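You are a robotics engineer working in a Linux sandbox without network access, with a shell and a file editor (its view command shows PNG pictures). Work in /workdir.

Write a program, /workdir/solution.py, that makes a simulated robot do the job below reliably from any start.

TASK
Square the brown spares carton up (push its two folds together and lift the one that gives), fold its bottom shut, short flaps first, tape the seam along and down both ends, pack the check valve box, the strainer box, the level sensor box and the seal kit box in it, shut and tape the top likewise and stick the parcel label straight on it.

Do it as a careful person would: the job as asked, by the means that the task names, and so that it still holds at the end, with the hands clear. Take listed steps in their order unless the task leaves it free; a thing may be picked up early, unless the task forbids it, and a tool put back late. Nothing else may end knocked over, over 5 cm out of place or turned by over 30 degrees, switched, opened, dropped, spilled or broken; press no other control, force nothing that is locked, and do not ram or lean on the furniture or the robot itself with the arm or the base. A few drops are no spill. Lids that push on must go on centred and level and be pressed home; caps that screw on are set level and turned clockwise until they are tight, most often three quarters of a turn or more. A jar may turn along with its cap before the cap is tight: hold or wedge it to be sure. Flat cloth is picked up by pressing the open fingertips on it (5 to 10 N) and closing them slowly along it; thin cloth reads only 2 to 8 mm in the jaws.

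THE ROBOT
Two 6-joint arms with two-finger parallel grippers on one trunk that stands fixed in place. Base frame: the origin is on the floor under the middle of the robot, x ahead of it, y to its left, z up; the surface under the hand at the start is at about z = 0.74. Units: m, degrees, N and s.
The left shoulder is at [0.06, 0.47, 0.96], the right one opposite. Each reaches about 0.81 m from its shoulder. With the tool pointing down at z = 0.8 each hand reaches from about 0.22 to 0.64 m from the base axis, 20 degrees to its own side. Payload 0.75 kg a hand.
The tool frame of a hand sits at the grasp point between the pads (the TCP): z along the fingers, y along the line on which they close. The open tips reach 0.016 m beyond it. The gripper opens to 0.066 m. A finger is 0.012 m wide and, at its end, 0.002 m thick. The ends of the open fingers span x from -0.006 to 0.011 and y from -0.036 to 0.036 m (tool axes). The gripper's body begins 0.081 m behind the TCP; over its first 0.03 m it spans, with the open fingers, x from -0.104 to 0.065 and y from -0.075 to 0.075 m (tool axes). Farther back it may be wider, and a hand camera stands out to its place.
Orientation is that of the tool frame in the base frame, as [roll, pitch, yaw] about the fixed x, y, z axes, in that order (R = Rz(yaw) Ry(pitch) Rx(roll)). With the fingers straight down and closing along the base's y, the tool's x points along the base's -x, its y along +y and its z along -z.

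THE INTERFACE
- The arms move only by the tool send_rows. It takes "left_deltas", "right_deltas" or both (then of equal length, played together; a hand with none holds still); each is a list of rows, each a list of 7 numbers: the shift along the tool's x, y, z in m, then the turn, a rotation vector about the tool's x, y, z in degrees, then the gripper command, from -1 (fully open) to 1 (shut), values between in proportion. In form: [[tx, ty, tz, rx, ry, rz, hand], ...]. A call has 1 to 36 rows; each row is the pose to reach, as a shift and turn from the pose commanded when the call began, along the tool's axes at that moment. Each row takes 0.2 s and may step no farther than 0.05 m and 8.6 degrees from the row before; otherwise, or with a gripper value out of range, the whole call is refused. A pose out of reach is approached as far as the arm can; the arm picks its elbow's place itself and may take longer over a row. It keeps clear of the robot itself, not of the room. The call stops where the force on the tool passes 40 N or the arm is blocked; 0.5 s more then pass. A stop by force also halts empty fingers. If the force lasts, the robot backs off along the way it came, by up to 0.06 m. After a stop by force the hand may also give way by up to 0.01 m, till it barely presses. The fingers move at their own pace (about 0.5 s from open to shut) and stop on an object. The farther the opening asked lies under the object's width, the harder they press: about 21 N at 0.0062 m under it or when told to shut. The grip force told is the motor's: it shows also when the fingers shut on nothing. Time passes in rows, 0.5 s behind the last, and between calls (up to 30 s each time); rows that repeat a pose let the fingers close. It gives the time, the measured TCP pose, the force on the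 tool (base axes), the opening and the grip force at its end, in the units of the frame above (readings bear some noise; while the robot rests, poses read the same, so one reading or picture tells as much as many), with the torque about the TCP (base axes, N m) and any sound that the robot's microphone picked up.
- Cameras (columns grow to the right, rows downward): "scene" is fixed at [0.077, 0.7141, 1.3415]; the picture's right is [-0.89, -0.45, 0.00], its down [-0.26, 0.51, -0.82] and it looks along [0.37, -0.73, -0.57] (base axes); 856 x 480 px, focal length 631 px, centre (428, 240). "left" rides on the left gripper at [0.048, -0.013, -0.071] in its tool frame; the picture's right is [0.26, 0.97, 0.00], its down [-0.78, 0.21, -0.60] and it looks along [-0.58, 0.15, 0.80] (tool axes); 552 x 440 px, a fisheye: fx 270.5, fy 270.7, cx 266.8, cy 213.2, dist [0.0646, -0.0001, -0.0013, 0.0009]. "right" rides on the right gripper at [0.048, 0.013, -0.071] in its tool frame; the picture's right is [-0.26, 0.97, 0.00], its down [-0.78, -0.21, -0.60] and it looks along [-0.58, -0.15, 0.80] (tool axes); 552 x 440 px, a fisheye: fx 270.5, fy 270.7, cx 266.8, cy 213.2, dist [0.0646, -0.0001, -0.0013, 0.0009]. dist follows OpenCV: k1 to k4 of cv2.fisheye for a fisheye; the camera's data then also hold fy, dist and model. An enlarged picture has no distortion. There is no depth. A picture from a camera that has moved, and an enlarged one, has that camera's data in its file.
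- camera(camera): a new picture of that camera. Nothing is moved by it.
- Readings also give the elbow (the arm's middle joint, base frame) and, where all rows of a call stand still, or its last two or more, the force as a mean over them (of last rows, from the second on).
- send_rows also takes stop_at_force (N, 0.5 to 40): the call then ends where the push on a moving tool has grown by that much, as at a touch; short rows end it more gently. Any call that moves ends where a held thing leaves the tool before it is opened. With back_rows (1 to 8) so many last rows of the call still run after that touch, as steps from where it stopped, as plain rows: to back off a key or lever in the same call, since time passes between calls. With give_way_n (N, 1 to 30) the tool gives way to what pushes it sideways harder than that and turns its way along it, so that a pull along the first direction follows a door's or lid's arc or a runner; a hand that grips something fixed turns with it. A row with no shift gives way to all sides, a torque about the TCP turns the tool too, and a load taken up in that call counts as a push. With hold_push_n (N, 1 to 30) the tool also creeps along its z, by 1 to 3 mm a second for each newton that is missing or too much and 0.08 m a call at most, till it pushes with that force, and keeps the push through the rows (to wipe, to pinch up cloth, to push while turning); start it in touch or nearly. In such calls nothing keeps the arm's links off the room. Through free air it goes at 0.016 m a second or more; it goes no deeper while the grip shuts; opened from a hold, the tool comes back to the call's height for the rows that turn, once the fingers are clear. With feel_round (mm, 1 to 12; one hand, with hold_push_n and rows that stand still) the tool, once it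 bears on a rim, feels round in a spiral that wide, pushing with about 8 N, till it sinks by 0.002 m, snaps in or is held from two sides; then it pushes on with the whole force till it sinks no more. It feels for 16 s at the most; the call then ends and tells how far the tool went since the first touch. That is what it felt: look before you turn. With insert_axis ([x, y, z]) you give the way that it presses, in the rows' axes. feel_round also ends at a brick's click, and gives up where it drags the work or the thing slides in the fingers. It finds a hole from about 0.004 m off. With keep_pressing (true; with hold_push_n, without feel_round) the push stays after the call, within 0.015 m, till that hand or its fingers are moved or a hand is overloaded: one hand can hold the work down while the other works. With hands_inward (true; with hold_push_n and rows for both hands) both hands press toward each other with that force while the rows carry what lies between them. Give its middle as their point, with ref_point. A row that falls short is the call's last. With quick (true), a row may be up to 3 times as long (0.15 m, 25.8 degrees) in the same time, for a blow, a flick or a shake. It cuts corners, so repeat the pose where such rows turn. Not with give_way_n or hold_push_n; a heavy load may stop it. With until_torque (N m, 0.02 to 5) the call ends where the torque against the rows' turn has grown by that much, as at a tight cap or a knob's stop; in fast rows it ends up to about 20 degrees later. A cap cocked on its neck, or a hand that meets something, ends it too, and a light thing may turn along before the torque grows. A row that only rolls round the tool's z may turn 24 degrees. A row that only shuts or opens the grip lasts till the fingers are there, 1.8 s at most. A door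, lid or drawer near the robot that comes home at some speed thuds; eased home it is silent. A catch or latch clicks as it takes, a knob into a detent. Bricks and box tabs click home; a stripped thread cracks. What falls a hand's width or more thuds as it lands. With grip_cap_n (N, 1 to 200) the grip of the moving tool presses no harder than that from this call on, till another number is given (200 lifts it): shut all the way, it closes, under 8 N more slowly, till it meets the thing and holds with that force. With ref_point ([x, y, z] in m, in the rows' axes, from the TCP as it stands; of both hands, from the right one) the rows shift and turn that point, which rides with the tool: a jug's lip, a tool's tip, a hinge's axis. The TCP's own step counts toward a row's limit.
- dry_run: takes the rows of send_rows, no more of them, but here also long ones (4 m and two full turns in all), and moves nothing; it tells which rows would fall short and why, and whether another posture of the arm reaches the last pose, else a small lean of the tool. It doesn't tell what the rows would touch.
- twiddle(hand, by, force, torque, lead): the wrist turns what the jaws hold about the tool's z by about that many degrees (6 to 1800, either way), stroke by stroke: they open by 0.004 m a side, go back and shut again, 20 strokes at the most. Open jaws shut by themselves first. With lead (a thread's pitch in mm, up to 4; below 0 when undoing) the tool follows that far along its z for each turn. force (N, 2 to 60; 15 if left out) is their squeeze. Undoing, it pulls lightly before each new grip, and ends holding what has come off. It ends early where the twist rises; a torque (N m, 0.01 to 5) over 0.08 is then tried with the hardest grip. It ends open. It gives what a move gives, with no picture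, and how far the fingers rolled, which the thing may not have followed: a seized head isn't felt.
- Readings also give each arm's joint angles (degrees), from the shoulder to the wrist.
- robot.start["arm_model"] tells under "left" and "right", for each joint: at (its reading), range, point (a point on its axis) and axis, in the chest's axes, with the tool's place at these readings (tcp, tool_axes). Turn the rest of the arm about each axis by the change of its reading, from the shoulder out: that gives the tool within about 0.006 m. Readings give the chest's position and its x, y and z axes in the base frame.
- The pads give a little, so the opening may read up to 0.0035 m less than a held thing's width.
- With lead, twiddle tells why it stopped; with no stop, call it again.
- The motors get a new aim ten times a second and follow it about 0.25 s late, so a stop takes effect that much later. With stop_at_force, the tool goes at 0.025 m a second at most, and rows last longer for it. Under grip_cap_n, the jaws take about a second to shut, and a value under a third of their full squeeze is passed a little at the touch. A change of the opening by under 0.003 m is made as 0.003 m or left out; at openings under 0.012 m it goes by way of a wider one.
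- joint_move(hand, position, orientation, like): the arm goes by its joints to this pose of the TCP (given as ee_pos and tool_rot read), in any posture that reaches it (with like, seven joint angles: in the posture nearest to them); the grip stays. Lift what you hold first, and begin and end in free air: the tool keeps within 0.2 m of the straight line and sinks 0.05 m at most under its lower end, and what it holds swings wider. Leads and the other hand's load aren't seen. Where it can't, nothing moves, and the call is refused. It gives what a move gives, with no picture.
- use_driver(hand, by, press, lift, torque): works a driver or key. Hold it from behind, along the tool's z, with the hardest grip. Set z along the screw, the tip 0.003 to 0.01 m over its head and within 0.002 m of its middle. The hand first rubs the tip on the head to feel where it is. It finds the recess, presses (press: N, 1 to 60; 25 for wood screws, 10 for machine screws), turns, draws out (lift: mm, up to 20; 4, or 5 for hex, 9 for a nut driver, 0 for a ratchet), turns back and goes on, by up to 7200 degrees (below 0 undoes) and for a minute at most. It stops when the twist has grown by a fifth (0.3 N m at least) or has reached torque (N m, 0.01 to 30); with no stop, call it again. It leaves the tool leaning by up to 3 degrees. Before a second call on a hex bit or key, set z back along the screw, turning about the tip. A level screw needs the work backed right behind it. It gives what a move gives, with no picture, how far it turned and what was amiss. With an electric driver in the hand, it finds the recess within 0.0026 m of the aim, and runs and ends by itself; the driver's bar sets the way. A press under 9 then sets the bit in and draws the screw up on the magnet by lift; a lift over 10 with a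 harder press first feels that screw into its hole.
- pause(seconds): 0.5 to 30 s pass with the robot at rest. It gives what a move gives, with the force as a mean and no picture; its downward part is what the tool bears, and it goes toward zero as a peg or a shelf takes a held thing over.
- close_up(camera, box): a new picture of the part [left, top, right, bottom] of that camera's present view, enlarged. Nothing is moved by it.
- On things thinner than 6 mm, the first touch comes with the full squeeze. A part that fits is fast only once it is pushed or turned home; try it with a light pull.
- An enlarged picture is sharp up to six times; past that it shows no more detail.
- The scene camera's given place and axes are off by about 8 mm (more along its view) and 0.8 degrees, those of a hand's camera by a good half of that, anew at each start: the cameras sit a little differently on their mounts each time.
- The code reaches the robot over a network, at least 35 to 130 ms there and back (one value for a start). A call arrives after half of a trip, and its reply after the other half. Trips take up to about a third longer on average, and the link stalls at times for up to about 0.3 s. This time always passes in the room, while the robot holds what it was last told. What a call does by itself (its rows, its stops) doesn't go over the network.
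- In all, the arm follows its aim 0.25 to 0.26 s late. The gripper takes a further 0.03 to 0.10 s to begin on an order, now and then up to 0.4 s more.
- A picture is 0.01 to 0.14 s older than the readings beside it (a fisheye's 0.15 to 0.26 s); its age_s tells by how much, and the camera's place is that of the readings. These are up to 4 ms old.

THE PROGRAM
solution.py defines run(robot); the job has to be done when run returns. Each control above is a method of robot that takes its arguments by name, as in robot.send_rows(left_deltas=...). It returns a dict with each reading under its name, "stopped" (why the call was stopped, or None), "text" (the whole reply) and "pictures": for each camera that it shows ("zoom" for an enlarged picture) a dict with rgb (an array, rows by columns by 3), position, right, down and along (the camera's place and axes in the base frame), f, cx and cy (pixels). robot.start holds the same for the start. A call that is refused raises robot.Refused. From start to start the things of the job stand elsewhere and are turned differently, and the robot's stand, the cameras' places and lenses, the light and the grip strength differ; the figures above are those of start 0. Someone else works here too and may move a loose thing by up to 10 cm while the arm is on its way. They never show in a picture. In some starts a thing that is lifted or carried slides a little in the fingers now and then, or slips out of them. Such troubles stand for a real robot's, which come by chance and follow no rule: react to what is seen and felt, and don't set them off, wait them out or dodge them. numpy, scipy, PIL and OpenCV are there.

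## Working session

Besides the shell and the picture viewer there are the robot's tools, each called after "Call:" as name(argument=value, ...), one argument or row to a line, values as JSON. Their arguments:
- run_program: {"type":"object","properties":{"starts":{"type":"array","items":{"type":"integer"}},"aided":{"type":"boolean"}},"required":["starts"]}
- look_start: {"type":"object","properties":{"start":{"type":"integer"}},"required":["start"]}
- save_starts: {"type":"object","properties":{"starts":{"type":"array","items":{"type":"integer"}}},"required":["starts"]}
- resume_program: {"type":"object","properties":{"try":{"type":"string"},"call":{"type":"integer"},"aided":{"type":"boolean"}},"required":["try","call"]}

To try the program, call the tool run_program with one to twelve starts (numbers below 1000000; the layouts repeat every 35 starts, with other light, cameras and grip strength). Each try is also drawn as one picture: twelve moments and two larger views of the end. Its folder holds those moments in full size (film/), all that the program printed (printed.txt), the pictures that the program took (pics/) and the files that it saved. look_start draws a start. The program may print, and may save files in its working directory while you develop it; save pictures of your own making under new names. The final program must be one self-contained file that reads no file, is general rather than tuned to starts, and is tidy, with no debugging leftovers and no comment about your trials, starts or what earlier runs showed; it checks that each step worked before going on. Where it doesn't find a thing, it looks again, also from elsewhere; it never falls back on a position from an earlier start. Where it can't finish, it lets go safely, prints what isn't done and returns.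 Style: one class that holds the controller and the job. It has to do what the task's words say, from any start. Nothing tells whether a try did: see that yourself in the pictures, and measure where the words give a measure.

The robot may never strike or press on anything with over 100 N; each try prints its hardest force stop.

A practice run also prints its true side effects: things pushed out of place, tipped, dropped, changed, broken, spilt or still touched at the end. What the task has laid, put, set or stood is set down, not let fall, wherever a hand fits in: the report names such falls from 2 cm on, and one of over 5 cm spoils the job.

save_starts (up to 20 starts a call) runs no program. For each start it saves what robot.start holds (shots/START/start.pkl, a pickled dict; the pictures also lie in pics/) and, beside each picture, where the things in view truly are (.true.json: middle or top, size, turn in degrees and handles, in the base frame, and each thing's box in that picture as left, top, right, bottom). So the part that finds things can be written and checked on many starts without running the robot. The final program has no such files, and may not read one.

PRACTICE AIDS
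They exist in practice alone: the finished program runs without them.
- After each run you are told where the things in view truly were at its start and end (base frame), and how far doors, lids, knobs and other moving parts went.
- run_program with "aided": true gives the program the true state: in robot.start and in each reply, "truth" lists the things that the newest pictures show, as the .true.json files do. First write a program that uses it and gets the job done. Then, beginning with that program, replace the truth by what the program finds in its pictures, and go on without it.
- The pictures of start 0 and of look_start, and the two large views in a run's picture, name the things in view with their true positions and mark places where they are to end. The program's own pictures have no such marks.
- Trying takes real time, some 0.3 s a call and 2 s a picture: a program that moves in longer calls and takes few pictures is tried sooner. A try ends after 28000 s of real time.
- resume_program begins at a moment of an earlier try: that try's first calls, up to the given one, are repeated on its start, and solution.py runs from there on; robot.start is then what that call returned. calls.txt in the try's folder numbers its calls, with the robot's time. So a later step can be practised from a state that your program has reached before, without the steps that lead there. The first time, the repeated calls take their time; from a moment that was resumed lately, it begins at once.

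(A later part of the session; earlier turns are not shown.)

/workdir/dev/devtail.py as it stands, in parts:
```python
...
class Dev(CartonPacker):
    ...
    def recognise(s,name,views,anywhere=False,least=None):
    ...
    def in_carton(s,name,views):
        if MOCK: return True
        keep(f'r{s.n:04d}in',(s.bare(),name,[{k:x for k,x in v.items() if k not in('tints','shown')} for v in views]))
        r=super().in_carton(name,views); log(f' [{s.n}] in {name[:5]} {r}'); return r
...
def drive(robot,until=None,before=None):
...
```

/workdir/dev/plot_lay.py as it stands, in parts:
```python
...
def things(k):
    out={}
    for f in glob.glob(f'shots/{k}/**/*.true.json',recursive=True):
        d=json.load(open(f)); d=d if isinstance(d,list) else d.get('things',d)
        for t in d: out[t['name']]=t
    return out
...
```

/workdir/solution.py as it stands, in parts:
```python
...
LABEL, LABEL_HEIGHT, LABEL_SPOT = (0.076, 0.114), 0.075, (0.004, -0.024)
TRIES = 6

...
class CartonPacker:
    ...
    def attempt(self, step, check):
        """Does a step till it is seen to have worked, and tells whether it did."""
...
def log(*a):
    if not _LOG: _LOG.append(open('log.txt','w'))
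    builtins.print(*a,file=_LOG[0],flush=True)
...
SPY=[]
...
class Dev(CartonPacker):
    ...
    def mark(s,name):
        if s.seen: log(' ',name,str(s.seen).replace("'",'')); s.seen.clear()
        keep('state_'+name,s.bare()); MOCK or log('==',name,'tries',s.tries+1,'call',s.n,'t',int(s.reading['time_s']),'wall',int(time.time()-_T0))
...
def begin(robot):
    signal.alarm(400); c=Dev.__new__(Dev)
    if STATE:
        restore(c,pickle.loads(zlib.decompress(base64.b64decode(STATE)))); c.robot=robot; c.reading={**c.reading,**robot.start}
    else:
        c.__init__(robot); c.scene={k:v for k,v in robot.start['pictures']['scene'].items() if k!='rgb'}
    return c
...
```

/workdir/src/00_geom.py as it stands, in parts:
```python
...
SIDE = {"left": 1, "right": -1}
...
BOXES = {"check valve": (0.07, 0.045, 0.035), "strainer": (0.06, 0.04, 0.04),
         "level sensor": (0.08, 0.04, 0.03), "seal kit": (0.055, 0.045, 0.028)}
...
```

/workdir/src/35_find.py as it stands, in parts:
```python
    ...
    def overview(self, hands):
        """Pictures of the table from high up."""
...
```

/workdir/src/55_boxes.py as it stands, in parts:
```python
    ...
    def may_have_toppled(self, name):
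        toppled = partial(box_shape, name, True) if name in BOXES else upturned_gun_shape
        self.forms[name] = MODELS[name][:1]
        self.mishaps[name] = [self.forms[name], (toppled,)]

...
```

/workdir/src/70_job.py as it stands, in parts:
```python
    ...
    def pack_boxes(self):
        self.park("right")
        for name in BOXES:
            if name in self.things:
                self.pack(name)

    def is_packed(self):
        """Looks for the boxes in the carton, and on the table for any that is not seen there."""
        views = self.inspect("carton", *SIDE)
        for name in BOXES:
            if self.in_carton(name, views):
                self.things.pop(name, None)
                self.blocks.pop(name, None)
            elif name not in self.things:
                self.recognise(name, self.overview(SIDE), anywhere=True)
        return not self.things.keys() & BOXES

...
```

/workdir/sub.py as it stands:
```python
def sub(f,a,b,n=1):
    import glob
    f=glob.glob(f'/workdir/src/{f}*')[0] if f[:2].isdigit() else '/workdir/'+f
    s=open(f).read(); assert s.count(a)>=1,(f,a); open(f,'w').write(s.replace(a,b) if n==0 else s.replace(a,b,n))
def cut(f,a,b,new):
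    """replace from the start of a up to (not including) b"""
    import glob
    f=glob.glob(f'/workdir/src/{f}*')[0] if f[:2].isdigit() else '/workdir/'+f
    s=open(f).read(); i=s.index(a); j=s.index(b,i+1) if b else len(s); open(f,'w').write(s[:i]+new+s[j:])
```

```bash
cd /workdir; cat > dev/z6.py <<'E'
SPY.append(lambda tag: tag[:4] in('swiv',))
def run(robot):
    c=begin(robot); c.may_have_toppled('gun')
    log(c.attempt(c.retrieve_gun,c.gun_is_back)); c.mark('mended')
E
./mk dev/z6.py 058_start19 spoiled; sed -i 's/^TRIES = 6/TRIES = 2/' solution.py; cat src/45_plan.py src/55_boxes.py src/65_label.py
```

```text
resume call 305
    # ---- where to work

    def clearance(self, frame, points, names):
        return distances([one for name in names for one in self.blocks[name]], carry(frame, points)).min()

    def inside(self, points):
        """How far points are from the table's edges."""
        return -distances([self.tabletop], points).max()

    def plan_places(self):
        """Chooses where the carton is squared, where it is folded and packed, and where it is taped."""
        fixed, start = ("label", "leaflet", "gun"), self.carton
        edge = 0.4 - self.inside(vec(0.4, -0.2, TABLE)[None])
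        sheet, upright = outline(-0.26, 0.11, 0.125, 0.01), outline(-0.115, 0.115, 0.09)
        squaring = np.vstack([
            sweep("left", [chisel("left", x, z) for x, z in ((0.11, 0), (0.135, 0), (0.16, 0.1), (0.27, 0.15))]),
            sweep("right", [chisel("right", x, 0) for x in (-0.25, -0.285)]),
            *(outline(0, 0.11 + 1.1 * z, 0.125, z) for z in (0.03, 0.055, 0.08))])
        turning = np.vstack([sweep(hand, [pose((0, -0.035, 0.1)) @ spindle(hand, out, 90) for out in (END, 0.15)])
                             for hand in SIDE])
        at_first = min(0.012, self.clearance(start, sheet, fixed))

        def lack(have, need, scale=0.01):
            return (max(0, need - have) / scale) ** 2

        def from_left(frame, point=(0, 0, 0)):
            return np.linalg.norm(carry(frame, point)[:2] - SHOULDER["left"][:2])

        def flat_cost(frame):
            cost = lack(self.clearance(frame, sheet, fixed), 0.02) + lack(self.clearance(frame, squaring, fixed), 0.02)
            cost += lack(0.61, from_left(frame, (0.11, 0, 0)))
            cost += lack(carry(frame, [(0.11, 0.048, 0), (-0.26, 0.048, 0)])[:, 0].min(), edge + 0.03)
            cost += lack(self.clearance(blend(start, frame, 0.5), sheet, fixed), at_first, 0.005)
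            return cost + (np.linalg.norm(frame[:2, 3] - (0.38, -0.1)) / 0.1) ** 2 + ((yaw_of(frame) - 92) / 15) ** 2

        def bench_cost(frame):
            cost = lack(self.clearance(frame, upright, fixed), 0.02) + lack(self.clearance(frame, turning, fixed), 0.02)
            cost += lack(0.605, from_left(frame)) + lack(frame[0, 3], edge + 0.07)
            cost += lack(0.565, stretch("right", frame @ flap_grip("right", SHUT["top"], -42, 0.08, 70)))
            return cost + (np.linalg.norm(frame[:2, 3] - (0.37, -0.06)) / 0.1) ** 2 + ((yaw_of(frame) - 100) / 10) ** 2

        places = [on_table(x, y, yaw) for x in np.arange(0.3, 0.47, 0.015) for y in np.arange(-0.2, 0.04, 0.015)
                  for yaw in (78, 86, 93, 100, 107)]
        self.flat_place, self.bench = min(places, key=flat_cost), min(places, key=bench_cost)
        if flat_cost(start) < flat_cost(self.flat_place) + 0.5:
            self.flat_place = start
        out = np.clip(edge + 0.11, 0.385, 0.41)
        self.tape_places = {"bottom": on_table(out, -0.187, 125), "top": on_table(out, -0.22, 130)}

    def work_area(self):
        """What has to be free of boxes for the carton and the hands."""
        areas = [(blend(self.carton, self.flat_place, share), (-0.26, -0.13), (0.13, 0.13)) for share in (0.3, 0.6)]
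        areas += [(self.flat_place, (-0.26, -0.13), (0.18, 0.13)), (self.flat_place, (0, -0.05), (0.27, 0.05)),
                  (self.bench, (-0.13, -0.125), (0.15, 0.125)), (self.bench, (0, -0.05), (0.24, 0.05)),
                  (self.tape_places["bottom"], (-0.15, -0.11), (0.15, 0.1))]
        return [block(frame, (*low, -1), (*high, 1)) for frame, low, high in areas]

    def free_spot(self, name):
        """A place for a box that is off the work area, clear of other things and easy to reach."""
        size = self.size(name)
        others = self.obstacles((name, "table", "stand"))
        area, ring = self.work_area(), outline(-size[0] / 2, size[0] / 2, size[1] / 2)
        fingers = outline(-0.02, 0.02, size[1] / 2 + 0.02)

        def cost(frame):
            points = carry(frame, ring)
            margins = (distances(area, points).min() - 0.01, distances(others, points).min() - 0.03,
                       distances(others, carry(frame, fingers)).min() - 0.025,
                       self.inside(points) - 0.03)
            away = np.linalg.norm(frame[:2, 3] - SHOULDER["left"][:2])
            return (np.minimum(margins, 0) ** 2).sum() / 0.01 ** 2 + ((away - 0.46) / 0.1) ** 2

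        spots = [on_table(x, y, heading(SHOULDER["left"][:2] - (x, y)) + 25)
                 for x in np.arange(0.26, 0.63, 0.02) for y in np.arange(0.06, 0.6, 0.02)]
        return min(spots, key=cost)

    # ---- boxes

    def size(self, name):
        """Length, width and height of a box as it lies."""
        frame, half, _ = built(self.forms[name])[0]
        return 2 * np.abs(frame[:3, :3] @ half)

    def footprint(self, name):
        length, width, _ = self.size(name)
        return outline(-length / 2, length / 2, width / 2, 0)

    def may_have_toppled(self, name):
        toppled = partial(box_shape, name, True) if name in BOXES else upturned_gun_shape
        self.forms[name] = MODELS[name][:1]
        self.mishaps[name] = [self.forms[name], (toppled,)]

    def choose_grip(self, name, tilts, along=0.0, leans=(0,)):
        """The easiest grip across a box's width, as (cost, tool pose in the box's frame); the first tilt is best."""
        _, width, height = self.size(name)
        choices = [(roll, tilt, lean) for roll in ROLLS for tilt in tilts for lean in leans]
        grips = [roll @ pose((along, 0, height - 0.005), rx(lean) @ leaning(tilt, 0, "under"))
                 for roll, tilt, lean in choices]
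        ways = [descent(self.things[name] @ grip) for grip in grips]
        costs = [abs(tilt - tilts[0]) / 15 + abs(lean) / 6 for _, tilt, lean in choices]
        cost, which, _ = self.easiest("left", ways, costs, (name,), width + 0.02)
        return cost, None if which is None else grips[which]

    def take_box(self, name, choose):
        """Picks a box up with the grip that choose() gives."""

        def approach():
            held = choose()[1]
            if held is None:
                raise Trouble(f"the {name} box is out of reach")
            self.approach("left", descent(self.things[name] @ held), gap=self.size(name)[1] + 0.02, without=(name,))
            return held

        held = self.close_in(name, ["left"], approach)
        grip, width = self.things[name] @ held, self.size(name)[1]
        self.glide(left=[shifted(grip, UP * rise) for rise in (0.06, 0.035)])
        self.settle("left")
        self.confirm(name, "left")
        self.glide(left=grip, step=0.008)
        self.settle("left")
        if self.lag("left") < 0.009:
            self.jaws(left=0)
        if abs(self.opening("left") - width + 0.002) > 0.005:
            self.may_have_toppled(name)
            raise Trouble(f"the fingers missed the {name} box")
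        self.hold("left", name, held, self.footprint(name))
        self.back_off("left", UP * 0.06)

    def release_box(self, name, room):
        """Opens the jaws a little wider than the box, once it is felt to be still held and in its place."""
        width = self.size(name)[1]
        if self.opening("left") < width / 2 or self.lag("left") > 0.015:
            raise Trouble(f"the {name} box did not get to its place")
        self.jaws(left=width + room)
        self.unload("left")

    def put_box(self):
        """Puts the held box on a free spot, turned so that it is easy to pack from there."""
        name, held = self.holding["left"], self.held["left"]
        spot = self.free_spot(name)
        spots = [spot @ pose(matrix=rz(angle)) @ roll for angle in (0, 15, -15) for roll in ROLLS]
        spot = spots[self.approach("left", *[[shifted(spot @ held, UP * 0.07), spot @ held] for spot in spots], without=())]
        self.glide(left=shifted(spot @ held, UP * 0.025))
        self.settle("left")
        self.glide(left=shifted(spot @ held, UP * 0.001), step=0.005)
        self.release_box(name, 0.018)
        self.note(name, spot)
        self.back_off("left", UP * 0.07)

    def drag_box(self, name):
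        """Drags a box that is out of reach toward the left arm, under a fingertip."""
        height, others = self.size(name)[2], self.obstacles((name, "table"))
        toward = heading(SHOULDER["left"] - self.things[name][:3, 3])
        ring = carry(self.things[name], self.footprint(name) + UP * height / 2)

        def cost(swing):
            way = [ring + rz(toward + swing)[:, 0] * far for far in (0.02, 0.045, 0.07)]
            return max(0, 0.012 - distances(others, np.vstack(way)).min()) / 0.005 - cos(swing)

        pull = rz(toward + min(range(-70, 71, 10), key=cost))[:, 0]

        def finger(hand, rise, far=0.0, tilt=55, swing=0):
            box = self.things[name]
            spot = carry(box, (0.012 * np.sign(box[:3, 0] @ pull), 0, height))
            return tool_at(spot + UP * rise + pull * far, leaning(tilt, toward + swing), (0, 0, TIP))

        styles = [{"tilt": tilt, "swing": swing} for swing in (0, -25, 25) for tilt in (45, 58, 33)]
        finger = self.line_up(name, finger, [(0.07, 0.03), (0,), (0, 0.07)], {"left": 0}, styles)
        self.glide(left=finger("left", 0.015))
        self.settle("left")
        self.glide(left=finger("left", 0), step=0.003, pushes={"left": -UP * 4})
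        self.glide(left=finger("left", 0, 0.07), step=0.005)
        self.back_off("left", UP * 0.06)
        self.note(name, shifted(self.things[name], pull * 0.07))

    def move_box(self, name):
        choose = partial(self.choose_grip, name, (15, 0, 28, 40, 50), leans=(0, 12, -12))
        for _ in range(3):
            if choose()[0] > 9:
                self.drag_box(name)
                self.inspect(name, "left")
        self.take_box(name, choose)
        self.put_box()

    def in_the_way(self, name):
        return distances(self.work_area(), carry(self.things[name], self.footprint(name))).min() < 0

    def clear_boxes(self):
        """Moves the boxes that lie where the carton is worked on, or that could not be packed from where they lie."""
        for name in sorted(BOXES, key=lambda name: np.linalg.norm(self.things[name][:3, 3] - SHOULDER["left"])):
            if self.in_the_way(name) or self.packing_grip(name)[0] > 4:
                self.move_box(name)

    @staticmethod
    def packing_style(name):
        """The hand's tilt and its place along the box, so that it fits between the short flaps."""
        return (31, 0.016) if SLOTS[name][0] < 0 else (15, -0.007)

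    def packing_grip(self, name):
        tilt, along = self.packing_style(name)
        return self.choose_grip(name, (tilt, tilt - 9, tilt + 9), along)

    def pack(self, name):
        if self.tries:
            self.inspect(name, "left")
        if self.packing_grip(name)[0] > 6:
            self.move_box(name)
        self.inspect("carton", "left")
        self.take_box(name, partial(self.packing_grip, name))
        (tilt, along), (x, y) = self.packing_style(name), SLOTS[name]
        grip = pose((along, 0, self.size(name)[2] - 0.005), leaning(tilt, 0, "under"))

        def slot(rise, share=1.0):
            high = max(0, rise - 0.11) / 0.08
            axes = ry(16 * high) @ rx(11 * np.sign(y) * (1 - high))
            return self.carton @ pose((x, y * share, 0.033 + rise), axes) @ pose((0, 0, -0.017)) @ grip

        self.approach("left", [slot(0.19), slot(0.11), slot(0)])
        self.glide(left=slot(0.11))
        self.settle("left")
        self.glide(left=slot(0.04), step=0.01)
        self.settle("left")
        self.glide(left=slot(0), step=0.005)
        self.release_box(name, 0.007)
        del self.things[name]
        self.glide(left=[slot(0.04, 0.85), slot(0.11, 0.7), slot(0.19, 0.6)], step=0.012)

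    def in_carton(self, name, views):
        """Whether pictures show a fair patch of a box's colour inside the carton."""
        length, width, height = BOXES[name]
        cells = carry(self.carton, grid((-0.105, -0.07), (0.105, 0.07), 0.004) + UP * (height + 0.005))
        colour = COLOUR[box_shape(name)[0][2]]
        shown = np.any([likeness(tints_at(view, project(view, cells[None]))[0], colour) > 0.7 for view in views], 0)
        return shown.sum() * 0.004 ** 2 > 0.25 * length * width


    # ---- the label

    def peel_label(self):
        """Peels the label off its feeder by the free end."""

        def pinch(hand, back=0.0, rise=0.0, swing=0):
            return self.things["label"] @ tool_at((LABEL[1] / 2 - 0.017 + back, 0, rise), leaning(70, swing), (0, 0, TIP))

        way = [(0.06, 0.05), (0.035,), (), (0, 0.02), (0.02, 0.09)]
        pinch = self.line_up("label", pinch, way, {"left": 0.022}, [{"swing": swing} for swing in (0, -20, -40)])
        self.glide(left=pinch("left", *way[1]), step=0.012)
        self.settle("left")
        self.glide(left=pinch("left"), step=0.005)
        self.settle("left")
        self.jaws(left=0)
        self.glide(left=[pinch("left", *station) for station in way[3:]], step=0.005)
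        self.hold("left", "peeled label", inv(self.things["label"]) @ pinch("left"),
                  [(-LABEL[1] / 2, y, z) for y in (-0.038, 0.038) for z in (-0.06, 0.02)])

    def stick_label(self):
        """Lays the label on the carton along the seam, pins it down, lets go of it and presses it on."""
        if not self.holding["left"]:
            self.park("right")
            self.peel_label()
        spot = self.carton @ pose((*LABEL_SPOT, SHUT["top"]))

        def pinch(rise, back=0.0):
            return spot @ pose((back, 0, rise)) @ self.held["left"]

        def fingers(x, y, z):
            return spot @ tool_at((x, y, z), leaning(8, 90, "under"), (0.002, 0, TIP))

        def dab(x, y, force):
            self.glide(right=fingers(x, y, 0.012), pushes={"right": np.zeros(3)})
            self.glide(right=fingers(x, y, 0), step=0.004, pushes={"right": -UP * force})

        self.approach("left", [pinch(0.1), pinch(0)])
        self.glide(left=pinch(0.06), step=0.01)
        self.settle("left")
        self.glide(left=pinch(0.025), step=0.005)
        self.glide(left=pinch(0.007), step=0.004)
        self.settle("left")
        self.unload("left")
        self.approach("right", [fingers(-0.008, 0, 0.08), fingers(-0.008, 0, 0)], gap=0.03)
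        self.glide(right=fingers(-0.008, 0, 0.03))
        self.settle("right")
        dab(-0.008, 0, 12)
        self.jaws(left=0.008)
        self.glide(left=[pinch(0.006, 0.03), pinch(0.01, 0.06)], step=0.004)
        self.glide(left=pinch(0.08, 0.1))
        for x, y in ((0.031, 0), (0.031, 0.023), (-0.031, 0.023), (-0.031, -0.023), (0.031, -0.023)):
            self.back_off("right", UP * 0.015)
            dab(x, y, 7)
        self.back_off("right", UP * 0.06)

    def is_labelled(self):
        """Whether the label lies on the carton's top. Tells if it is askew, as that cannot be mended."""
        if self.holding["left"]:
            return False
        views = self.inspect("carton", *SIDE)

        def label(x, y, yaw):
            return placed(self.carton @ pose((x, y, SHUT["top"]), rz(yaw)), label_shape())

        values, met, _ = fit(label, (*LABEL_SPOT, 0), (0.02, 0.02, 8), views, (24, 12, 6, 3))
        if met > 0.4 and abs(values[2]) > 7:
            print(f"Not done as asked: the label is askew by {abs(values[2]):.0f} degrees.")
        return met > 0.4
```

Call:
resume_program(
  try="058_start19",
  call=305,
  aided=true,
)

```text
start 19: the program ran to its end; ended at 738 s after 32 calls; force stops 0; side effects: none; picture: runs/063_start19/film.png
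truly, at the start (base frame, m): brown spares carton middle [0.51, -0.125, 0.742], turned -90.0 degrees; check valve box middle [0.399, 0.026, 0.757], turned 174.0 degrees; brown spares carton inside top [0.468, -0.125, 0.818], turned -90.0 degrees; strainer box middle [0.384, 0.181, 0.76], turned 132.0 degrees; level sensor box middle [0.559, 0.066, 0.755], turned -58.0 degrees; seal kit box middle [0.53, 0.169, 0.754], turned -127.0 degrees; parcel label middle [0.66, 0.13, 0.815], turned -90.0 degrees; brown spares carton back bottom flap middle [0.424, -0.275, 0.751], turned to 0.0 degrees (shut 90.0, open 0.0); brown spares carton front bottom flap middle [0.424, -0.125, 0.742], turned to 0.0 degrees (shut 90.0, open 0.0); brown spares carton left bottom flap middle [0.428, -0.09, 0.748], turned to 0.0 degrees (shut 90.0, open 0.0); brown spares carton right bottom flap middle [0.428, -0.31, 0.744], turned to -0.0 degrees (shut 90.0, open 0.0); brown spares carton back wall middle [0.51, -0.275, 0.751], turned to 178.0 degrees (shut 90.0, open 0.0); brown spares carton left wall middle [0.51, -0.09, 0.748], turned to 2.0 degrees (shut 90.0, open 0.0); brown spares carton right wall middle [0.51, -0.31, 0.744], turned to 2.0 degrees (shut 90.0, open 0.0); brown spares carton back top flap middle [0.596, -0.275, 0.751], turned to 0.0 degrees (shut 90.0, open 0.0); label feeder middle [0.686, 0.13, 0.777], turned -90.0 degrees
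truly, at the end (base frame, m): brown spares carton middle [0.465, -0.025, 0.79], turned -86.0 degrees; check valve box middle [0.518, 0.423, 0.757], turned -146.0 degrees; brown spares carton inside top [0.388, -0.03, 0.748], turned -86.0 degrees; strainer box middle [0.478, 0.281, 0.76], turned 166.0 degrees; level sensor box middle [0.575, 0.343, 0.755], turned -3.0 degrees; seal kit box middle [0.53, 0.169, 0.754], turned -127.0 degrees; parcel label middle [0.66, 0.13, 0.815], turned -90.0 degrees; blue tape gun middle [0.529, -0.515, 0.769], turned 11.0 degrees; brown spares carton right top flap middle [0.395, -0.145, 0.872], turned to -0.0 degrees (shut 90.0, open 0.0); brown spares carton right wall middle [0.395, -0.145, 0.79], turned to 87.4 degrees (shut 90.0, open 0.0)
truly, parts that move: brown spares carton back bottom flap turns from 90 (shut) to 0 (open) degrees: 0 at the start, -13.6 to 90.3 on the way, 90.1 at the end; brown spares carton front bottom flap turns from 90 (shut) to 0 (open) degrees: 0 at the start, -2.3 to 90.3 on the way, 90.1 at the end; brown spares carton left bottom flap turns from 90 (shut) to 0 (open) degrees: 0 at the start, 0 to 143.6 on the way, 89.8 at the end; brown spares carton right bottom flap turns from 90 (shut) to 0 (open) degrees: -0 at the start, -0 to 143.3 on the way, 89.8 at the end; brown spares carton back wall turns from 90 (shut) to 0 (open) degrees: 178 at the start, 45 to 178 on the way, 92.6 at the end; brown spares carton left wall turns from 90 (shut) to 0 (open) degrees: 2 at the start, 2 to 135 on the way, 87.4 at the end; brown spares carton right wall turns from 90 (shut) to 0 (open) degrees: 2 at the start, 2 to 135 on the way, 87.4 at the end; brown spares carton back top flap turns from 90 (shut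) to 0 (open) degrees: 0 at the start, -1.2 to 0.4 on the way, 0.3 at the end
```

```bash
cd /workdir; cut -c1-200 runs/063_start19/log.txt | sed 's/le .*GUN/GUN/'
```

```text
 [307] gun ins 3/55/11/3/11/55/3/55 mv 7,-37,0 err -0,-1,-1,-0
 [309] gun clo 44/5/43/44/6/9/2/11 mv -4,3,-0 err -4,1,1,-0
  <311> swivel_g30 GUN 483,-597,767 y11.0 t176 tcp 353,-604,815 o50 
  <313> swivel_g30 GUN 483,-597,767 y11.0 t176 tcp 353,-604,764 o50 
  <316> swivel_g36 GUN 571,-556,942 y11.0 t115 tcp 512,-551,1068 o22 
  <319> swivel_g39 GUN 625,-536,889 y8.0 t71 tcp 579,-560,1018 o22 
  <321> swivel_g41 GUN 487,-563,773 y10.0 t6 tcp 352,-604,772 o22 
  <324> swivel_g46 GUN 485,-563,769 y10.0 t0 tcp 349,-603,885 o50 
 [326] gun clo 67 mv 14,-3,0 err -1,-1,4,1
 [337] gun ins 73 mv 1,0,1 err -1,-1,0,-0
True
== mended tries 1 call 337 t 737 wall 703
```

```bash
cd /workdir; grep '^== square' runs/05[78]*/log.txt | cut -c1-60; grep 'square_u' runs/058_start14/log.txt | cut -c1-90 | head -34; ./lg2 057_start27 '== survey' '== square' | head -40
```

```text
runs/057_start0/log.txt:== square tries 1 call 116 t 267 wal
runs/057_start11/log.txt:== square tries 1 call 110 t 259 wa
runs/057_start14/log.txt:== square tries 3 call 171 t 373 wa
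runs/057_start18/log.txt:== square tries 1 call 109 t 240 wa
runs/057_start19/log.txt:== square tries 1 call 130 t 262 wa
runs/057_start2/log.txt:== square tries 1 call 115 t 262 wal
runs/057_start21/log.txt:== square tries 2 call 113 t 254 wa
runs/057_start27/log.txt:== square tries 5 call 178 t 402 wa
runs/057_start31/log.txt:== square tries 1 call 118 t 260 wa
runs/057_start8/log.txt:== square tries 1 call 101 t 228 wal
runs/058_start14/log.txt:== square tries 1 call 139 t 262 wa
runs/058_start19/log.txt:== square tries 1 call 126 t 240 wa
runs/058_start27/log.txt:== square tries 1 call 104 t 208 wa
  <101> square_u29 le -0,-1,-2 re 1,-0,2 C -0,6,3 y-0 t0 w2 B./0/0/0 T./0/0/-0  
  <105> square_u32 le 0,-0,4 re -1,1,4 C -0,6,3 y-0 t0 w2 B./0/0/0 T./0/0/-0  
  <107> square_u34 le 0,-1,-0 re -2,-0,-3 C -0,6,3 y-0 t0 w2 B./0/0/0 T./0/0/-0  
  <109> square_u37 le 1,1,1 re -2,-2,0 C -0,6,3 y-0 t0 w2 B./0/0/0 T./0/0/-0  
  <111> square_u38 le 4,-1,2 re -8,-3,-2 C 1,4,3 y-0 t0 w2 B./0/0/0 T./0/0/-0  
  <113> square_u37 le 0,1,-1 re -1,2,-4 C 1,4,3 y-0 t0 w2 B./0/0/0 T./0/0/-0  
  <115> square_u38 le 4,-1,2 re -8,-0,-4 C 1,3,3 y-1 t0 w2 B./0/0/0 T./0/0/-0  
  <117> square_u37 le -0,1,-1 re -2,5,-5 C 1,3,3 y-1 t0 w2 B./0/0/0 T./0/0/-0  
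  <119> square_u38 le 6,-1,-1 re -7,1,-5 C 2,2,3 y-1 t0 w2 B./0/0/0 T./0/0/-0  
  <121> square_u44 le 5,-2,-0 re -9,-1,-4 C 2,1,3 y-0 t0 w32 B./0/0/0 T./0/0/-0  
  <123> square_u48 le 5,-1,-1 re -3,-3,4 C -0,-0,4 y-0 t1 w90 B./0/0/0 T./0/0/-0  
  <125> square_u49 le 4,-2,-1 re -3,-3,3 C -1,-0,4 y-0 t1 w90 B./0/0/0 T./0/0/-0  
  <127> square_u50 le 4,-2,-1 re -2,-4,11 C -1,-0,4 y-0 t1 w91 B./0/0/0 T./0/0/-0  
  <129> square_u52 le -1,0,1 re -1,-3,10 C -1,-0,3 y-0 t0 w90 B0/0/0/0 T./0/./-0  
  <131> square_u53 le 0,0,1 re -3,-9,22 C 14,-5,3 y-0 t0 w135 B0/0/./0 T0/0/./-0  
  <133> square_u54 le 1,1,1 re 4,-1,9 C -14,5,3 y1 t0 w97 B0/0/./0 T0/0/./-0  
  <135> square_u55 le 1,1,2 re -1,1,-6 C -14,5,3 y1 t0 w85 B./0/0/0 T./0/0/-0  
== survey tries 1 call 39 t 96 wall 110
 places [(0.45, -0.11, 75), (0.32, -0.09, 93), (0.36, -0.05, 100)] edge 0.22
 [41] check clo 74 mv 2,0,-1 err 5,1,2,1
 [43] check con 3/7/15/13 NO
 TROUBLE 43 the check valve is no longer where it was ['open_tub1905', 'clear_bo1622', 'move_box1612']
 [49] carto ins 92 mv 0,1,-0 err 3,6,0,0
 places [(0.44, -0.11, 75), (0.32, -0.09, 93), (0.36, -0.05, 100)] edge 0.22
 [51] check clo 2/15/30/19 NO
 [53] check ins 3/62/24/6 mv -35,53,-3 err 5,-0,0,1
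 [55] check clo 73 mv 0,2,-0 err 5,1,2,1
 [57] check con 71 mv 0,-0,-0 err 5,1,0,1
 lag take_b 2
 lag releas 2
 [70] carto clo 74 mv -1,-0,0 err 3,5,-1,0
 [79] carto clo 78 mv 2,-16,-3 err 2,3,1,1
 [100] carto ins 18/38/86 mv -5,1,-0 err 2,3,1,1 form [4] w2 B0/0/0/0 T0/0/0/-0
 [104] carto clo 76 mv 1,-1,0 err 3,1,4,1 form [2] w2 B./0/0/0 T./0/0/-0
 [123] carto ins 15/37/88 mv -4,2,1 err 1,3,-0,0 form [4] w2 B0/0/0/0 T0/0/0/-0
 [127] carto clo 78 mv 2,-2,-0 err 3,2,3,0 form [3] w2 B./0/0/0 T./0/0/-0
 [144] carto ins 17/35/44/88 mv -5,2,0 err 2,2,-1,1
 places [(0.33, -0.1, 91), (0.32, -0.09, 93), (0.36, -0.05, 100)] edge 0.22
 [148] carto clo 77 mv 1,1,0 err 3,3,-0,1
 [157] carto clo 76 mv -1,-3,0 err 3,1,1,1
 [178] carto ins 67 mv 2,-1,-0 err 5,3,3,-0 form [82] w84 B0/0/0/0 T./0/0/-0
== square tries 5 call 178 t 402 wall 418
```

```bash
cd /workdir; cat > tmp/e16.py <<'E'
from sub import *
cut('70','        for name in BOXES:\n            if self.in_carton','        return not self.things.keys() & BOXES','''        doubtful = [name for name in BOXES if name in self.things or not self.in_carton(name, views)]
        around = self.overview(SIDE) if doubtful else []
        for name in doubtful:
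            if not self.recognise(name, around, anywhere=True) and self.in_carton(name, views):
                self.things.pop(name, None)
                self.blocks.pop(name, None)
''')
sub('70','"""Looks for the boxes in the carton, and on the table for any that is not seen there."""','"""Looks for the boxes in the carton, and on the table for any that may not be there."""')
E
PYTHONPATH=. python3 tmp/e16.py; cat > dev/z3.py <<'E'
SPY.append(lambda tag: tag in('square_u38','square_u44','square_u48','square_u53','square_u56','stand_up24'))
def run(robot): drive(robot)
E
sed -n '/def square_up/,/def check_hold/p' src/50_carton.py | awk '{print NR-1": "$0}' | sed -n '38,58p' | cut -c1-90; ./mk dev/z1.py; timeout 550 ./mockall "0 2 4" "8 11 27" 2>&1 | tail -20 | cut -c1-220; ./mk dev/z3.py
```

```text
37:             self.glide(left(0.122, 0.001), arc(first, 0.164, rise=rise), step=0.005, p
38:             self.glide(left(0.106, 0.001), arc(first, 0.14, rise=rise), step=0.004)
39:             miss = carry(inv(self.carton) @ arc(first, 0.147, rise=wanted), CHISEL["ri
40:             if abs(miss) < 0.001 or first > 10:
41:                 break
42:             rise += 0.8 * miss
43:         shut = span()
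44:         self.glide(right=[arc(angle, 0.135 + angle / 6000, rise=rise) for angle in np.
45:         if first < 10 and span() > shut - 0.009:
46:             self.glide(right=[arc(20, 0.148), arc(first, 0.148), arc(first, 0.17)], st
47:             raise Trouble("the carton's folds did not give")
48:         self.glide(right=[arc(angle, 0.143 if angle < 61 else 0.146) for angle in np.l
49:         self.glide(right=arc(90, 0.146, 3))
50:         self.glide(right=arc(90, 0.139, 3), step=0.003)
51:         self.expect_carton(self.carton, lying("bottom"), [lying("bottom", 55), lying("
52:         self.glide(left=[left(0.135, 0.004), left(0.16, 0.1), left(0.27, 0.15)], step=
53:         self.glide(right=over(range(90, 146, 5)), step=0.01, rest=2)
54:         self.call("pause", seconds=8)
55:         self.glide(right=over(range(145, 89, -5)), step=0.01)
56:         self.back_off("right", self.carton[:3, :3] @ vec(-0.02, 0, 0.04))
57: 
0 ok t=1147
2 ok t=1193
4 ok t=1135
8 ok t=1117
11 ok t=1138
27 ok t=1108

 0 places [(0.31, -0.12, 105), (0.34, -0.11, 86), (0.34, -0.0, 100)] edge 0.19 square {l stand slide_fl: -5} tapet {r stand tape_sea: -4} 
 2 places [(0.38, -0.16, 112), (0.36, -0.06, 93), (0.36, -0.02, 100)] edge 0.27 tapet {r stand tape_sea: -4} 
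 4 places [(0.5, -0.11, 69), (0.36, -0.08, 93), (0.38, -0.03, 100)] edge 0.265 tapet {r stand tape_sea: -4} 
 8 places [(0.45, -0.1, 75), (0.36, -0.09, 93), (0.36, -0.05, 100)] edge 0.22 tapet {r stand tape_sea: -4} 
 11 places [(0.36, -0.05, 101), (0.38, -0.08, 93), (0.38, -0.03, 100)] edge 0.27 tapet {r stand tape_sea: -4} 
 27 places [(0.45, -0.12, 75), (0.33, -0.11, 93), (0.34, -0.02, 100)] edge 0.21 tapet {r stand tape_sea: -4} 
```

```bash
cd /workdir; sed -i "s/square_u56/square_u55/" dev/z3.py; ./mk dev/z3.py
```

```text
(no output)
```

Call:
run_program(
  starts=[62,49,53,46,54,68,51,57,67,40],
  aided=true,
)

```text
start 62: the program ran to its end; ended at 375 s after 173 calls; force stops 0; side effects: none; picture: runs/064_start62/film.png
truly, at the start (base frame, m): brown spares carton middle [0.449, -0.117, 0.742], turned -105.0 degrees; check valve box middle [0.296, 0.051, 0.757], turned 126.0 degrees; brown spares carton inside top [0.408, -0.105, 0.818], turned -105.0 degrees; strainer box middle [0.328, 0.285, 0.76], turned -150.0 degrees; level sensor box middle [0.49, 0.291, 0.755], turned 99.0 degrees; seal kit box middle [0.397, 0.208, 0.754], turned 167.0 degrees; parcel label middle [0.517, 0.115, 0.815], turned -89.0 degrees; brown spares carton left bottom flap middle [0.378, -0.061, 0.748], turned to 0.0 degrees (shut 90.0, open 0.0); brown spares carton front bottom flap middle [0.365, -0.094, 0.742], turned to 0.0 degrees (shut 90.0, open 0.0); brown spares carton left wall middle [0.458, -0.083, 0.748], turned to 2.0 degrees (shut 90.0, open 0.0); brown spares carton back bottom flap middle [0.326, -0.238, 0.751], turned to 0.0 degrees (shut 90.0, open 0.0); brown spares carton back wall middle [0.409, -0.261, 0.751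], turned to 178.0 degrees (shut 90.0, open 0.0); brown spares carton left top flap middle [0.537, -0.105, 0.748], turned to 0.0 degrees (shut 90.0, open 0.0); brown spares carton front top flap middle [0.532, -0.139, 0.742], turned to 0.0 degrees (shut 90.0, open 0.0); brown spares carton back top flap middle [0.492, -0.284, 0.751], turned to 0.0 degrees (shut 90.0, open 0.0); label feeder middle [0.543, 0.116, 0.777], turned -89.0 degrees
truly, at the end (base frame, m): brown spares carton middle [0.473, -0.195, 0.867], turned 131.0 degrees; check valve box middle [0.529, 0.417, 0.757], turned -176.0 degrees; strainer box middle [0.328, 0.285, 0.76], turned -150.0 degrees; level sensor box middle [0.49, 0.291, 0.755], turned 99.0 degrees; seal kit box middle [0.397, 0.208, 0.754], turned 167.0 degrees; parcel label middle [0.517, 0.115, 0.815], turned -89.0 degrees; brown spares carton front bottom flap middle [0.408, -0.252, 0.867], turned to 1.4 degrees (shut 90.0, open 0.0); brown spares carton right top flap middle [0.434, -0.024, 0.805], turned to 0.2 degrees (shut 90.0, open 0.0); brown spares carton right wall middle [0.371, -0.078, 0.806], turned to 54.1 degrees (shut 90.0, open 0.0); brown spares carton right bottom flap middle [0.31, -0.133, 0.805], turned to 3.0 degrees (shut 90.0, open 0.0); brown spares carton left bottom flap middle [0.455, -0.3, 0.804], turned to -0.0 degrees (shut 90.0, open 0.0); brown spares carton front top flap middle [0.538, -0.139, 0.867], turned to 0.2 degrees (shut 90.0, open 0.0); brown spares carton left wall middle [0.517, -0.246, 0.803], turned to 54.1 degrees (shut 90.0, open 0.0); brown spares carton back top flap middle [0.481, -0.073, 0.742], turned to 0.3 degrees (shut 90.0, open 0.0); brown spares carton back wall middle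 [0.415, -0.129, 0.742], turned to 125.9 degrees (shut 90.0, open 0.0); brown spares carton back bottom flap middle [0.35, -0.186, 0.742], turned to -0.5 degrees (shut 90.0, open 0.0)
truly, parts that move: brown spares carton left bottom flap turns from 90 (shut) to 0 (open) degrees: 0 at the start, 0 to 1.2 on the way, -0 at the end; brown spares carton front bottom flap turns from 90 (shut) to 0 (open) degrees: 0 at the start, 0 to 1.5 on the way, 1.4 at the end; brown spares carton left wall turns from 90 (shut) to 0 (open) degrees: 2 at the start, 2 to 135.1 on the way, 54.1 at the end; brown spares carton back bottom flap turns from 90 (shut) to 0 (open) degrees: 0 at the start, -0.7 to 0 on the way, -0.5 at the end; brown spares carton back wall turns from 90 (shut) to 0 (open) degrees: 178 at the start, 45 to 178 on the way, 125.9 at the end; brown spares carton left top flap turns from 90 (shut) to 0 (open) degrees: 0 at the start, 0 to 1 on the way, 1 at the end; brown spares carton front top flap turns from 90 (shut) to 0 (open) degrees: 0 at the start, 0 to 0.2 on the way, 0.2 at the end; brown spares carton back top flap turns from 90 (shut) to 0 (open) degrees: 0 at the start, -8 to 0.3 on the way, 0.3 at the end
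Trouble: the carton is nowhere to be seen.
Trouble: the carton does not stay in its place.
Trouble: the right hand cannot work at [ 0.383 -0.088  0.846].
Trouble: the right hand cannot work at [ 0.384 -0.089  0.846].
Trouble: the right hand cannot work at [ 0.384 -0.089  0.846].
Trouble: the right hand cannot work at [ 0.383 -0.09   0.846].

start 49: the program ran to its end; ended at 1175 s after 507 calls; force stops 0; side effects: none; picture: runs/064_start49/film.png
truly, at the start (base frame, m): brown spares carton middle [0.417, -0.181, 0.742], turned -88.0 degrees; check valve box middle [0.47, 0.027, 0.757], turned -165.0 degrees; brown spares carton inside top [0.375, -0.183, 0.818], turned -88.0 degrees; strainer box middle [0.405, 0.126, 0.76], turned 55.0 degrees; level sensor box middle [0.302, 0.059, 0.755], turned 96.0 degrees; seal kit box middle [0.488, 0.253, 0.754], turned 151.0 degrees; parcel label middle [0.577, 0.062, 0.815], turned -93.0 degrees; brown spares carton back wall middle [0.422, -0.331, 0.751], turned to 178.0 degrees (shut 90.0, open 0.0); brown spares carton back bottom flap middle [0.336, -0.334, 0.751], turned to 0.0 degrees (shut 90.0, open 0.0); brown spares carton front bottom flap middle [0.33, -0.185, 0.742], turned to 0.0 degrees (shut 90.0, open 0.0); brown spares carton left wall middle [0.415, -0.146, 0.748], turned to 2.0 degrees (shut 90.0, open 0.0); brown spares carton left bottom flap middle [0.333, -0.149, 0.748], turned to 0.0 degrees (shut 90.0, open 0.0); brown spares carton right wall middle [0.423, -0.367, 0.744], turned to 2.0 degrees (shut 90.0, open 0.0); brown spares carton right bottom flap middle [0.341, -0.369, 0.744], turned to -0.0 degrees (shut 90.0, open 0.0); brown spares carton back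 top flap middle [0.508, -0.328, 0.751], turned to 0.0 degrees (shut 90.0, open 0.0); brown spares carton front top flap middle [0.503, -0.178, 0.742], turned to 0.0 degrees (shut 90.0, open 0.0)
truly, at the end (base frame, m): brown spares carton middle [0.429, -0.175, 0.79], turned -52.0 degrees; level sensor box middle [0.385, -0.294, 0.762], turned 131.0 degrees; seal kit box middle [0.44, -0.259, 0.761], turned 127.0 degrees; parcel label middle [0.383, -0.204, 0.84], turned -142.0 degrees; brown spares carton right top flap middle [0.415, -0.282, 0.834], turned to 90.0 degrees (shut 90.0, open 0.0); brown spares carton back top flap middle [0.34, -0.248, 0.838], turned to 90.1 degrees (shut 90.0, open 0.0); brown spares carton right wall middle [0.439, -0.311, 0.79], turned to 89.0 degrees (shut 90.0, open 0.0); brown spares carton back wall middle [0.31, -0.272, 0.79], turned to 91.0 degrees (shut 90.0, open 0.0); brown spares carton front top flap middle [0.399, -0.199, 0.838], turned to 90.3 degrees (shut 90.0, open 0.0)
truly, parts that move: brown spares carton back wall turns from 90 (shut) to 0 (open) degrees: 178 at the start, 45 to 178 on the way, 91 at the end; brown spares carton back bottom flap turns from 90 (shut) to 0 (open) degrees: 0 at the start, -13.8 to 90.3 on the way, 90 at the end; brown spares carton front bottom flap turns from 90 (shut) to 0 (open) degrees: 0 at the start, -0.6 to 90.3 on the way, 90 at the end; brown spares carton left wall turns from 90 (shut) to 0 (open) degrees: 2 at the start, 2 to 135 on the way, 89 at the end; brown spares carton left bottom flap turns from 90 (shut) to 0 (open) degrees: 0 at the start, 0 to 144.2 on the way, 89.7 at the end; brown spares carton right wall turns from 90 (shut) to 0 (open) degrees: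 2 at the start, 2 to 135 on the way, 89 at the end; brown spares carton right bottom flap turns from 90 (shut) to 0 (open) degrees: -0 at the start, -0 to 146 on the way, 89.7 at the end; brown spares carton back top flap turns from 90 (shut) to 0 (open) degrees: 0 at the start, -71.3 to 90.3 on the way, 90.1 at the end
Trouble: the strainer is no longer where it was.

start 53: the program ran to its end; ended at 365 s after 189 calls; force stops 0; side effects: none; picture: runs/064_start53/film.png
truly, at the start (base frame, m): brown spares carton middle [0.328, -0.2, 0.742], turned -90.0 degrees; check valve box middle [0.625, 0.08, 0.757], turned -113.0 degrees; brown spares carton inside top [0.286, -0.201, 0.818], turned -90.0 degrees; strainer box middle [0.472, 0.209, 0.76], turned 97.0 degrees; level sensor box middle [0.381, 0.194, 0.755], turned -120.0 degrees; seal kit box middle [0.28, 0.061, 0.754], turned 90.0 degrees; parcel label middle [0.454, 0.062, 0.815], turned -117.0 degrees; label feeder middle [0.478, 0.051, 0.777], turned -117.0 degrees; brown spares carton left wall middle [0.328, -0.165, 0.748], turned to 2.0 degrees (shut 90.0, open 0.0); brown spares carton left top flap middle [0.41, -0.165, 0.748], turned to 0.0 degrees (shut 90.0, open 0.0); brown spares carton front top flap middle [0.414, -0.2, 0.742], turned to 0.0 degrees (shut 90.0, open 0.0); brown spares carton back wall middle [0.329, -0.35, 0.751], turned to 178.0 degrees (shut 90.0, open 0.0); brown spares carton left bottom flap middle [0.245, -0.166, 0.748], turned to 0.0 degrees (shut 90.0, open 0.0); brown spares carton back top flap middle [0.415, -0.35, 0.751], turned to 0.0 degrees (shut 90.0, open 0.0); brown spares carton front bottom flap middle [0.242, -0.201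, 0.742], turned to 0.0 degrees (shut 90.0, open 0.0); brown spares carton back bottom flap middle [0.242, -0.351, 0.751], turned to 0.0 degrees (shut 90.0, open 0.0)
truly, at the end (base frame, m): brown spares carton middle [0.309, -0.263, 0.742], turned -88.0 degrees; check valve box middle [0.405, 0.303, 0.757], turned -18.0 degrees; strainer box middle [0.472, 0.209, 0.76], turned 97.0 degrees; level sensor box middle [0.381, 0.194, 0.755], turned -120.0 degrees; seal kit box middle [0.503, 0.342, 0.754], turned 173.0 degrees; parcel label middle [0.454, 0.062, 0.815], turned -117.0 degrees; brown spares carton back bottom flap middle [0.223, -0.259, 0.895], turned to 0.0 degrees (shut 90.0, open 0.0); brown spares carton back wall middle [0.309, -0.256, 0.895], turned to 87.7 degrees (shut 90.0, open 0.0); brown spares carton back top flap middle [0.395, -0.253, 0.895], turned to 0.0 degrees (shut 90.0, open 0.0); brown spares carton right bottom flap middle [0.231, -0.374, 0.819], turned to 0.1 degrees (shut 90.0, open 0.0); brown spares carton right wall middle [0.313, -0.371, 0.819], turned to 92.3 degrees (shut 90.0, open 0.0); brown spares carton right top flap middle [0.396, -0.368, 0.819], turned to -0.0 degrees (shut 90.0, open 0.0); brown spares carton left wall middle [0.305, -0.148, 0.819], turned to 92.3 degrees (shut 90.0, open 0.0); brown spares carton left bottom flap middle [0.223, -0.15, 0.819], turned to -0.6 degrees (shut 90.0, open 0.0); brown spares carton left top flap middle [0.387, -0.144, 0.819], turned to -0.0 degrees (shut 90.0, open 0.0); brown spares carton front bottom flap middle [0.223, -0.266, 0.742], turned to 0.2 degrees (shut 90.0, open 0.0)
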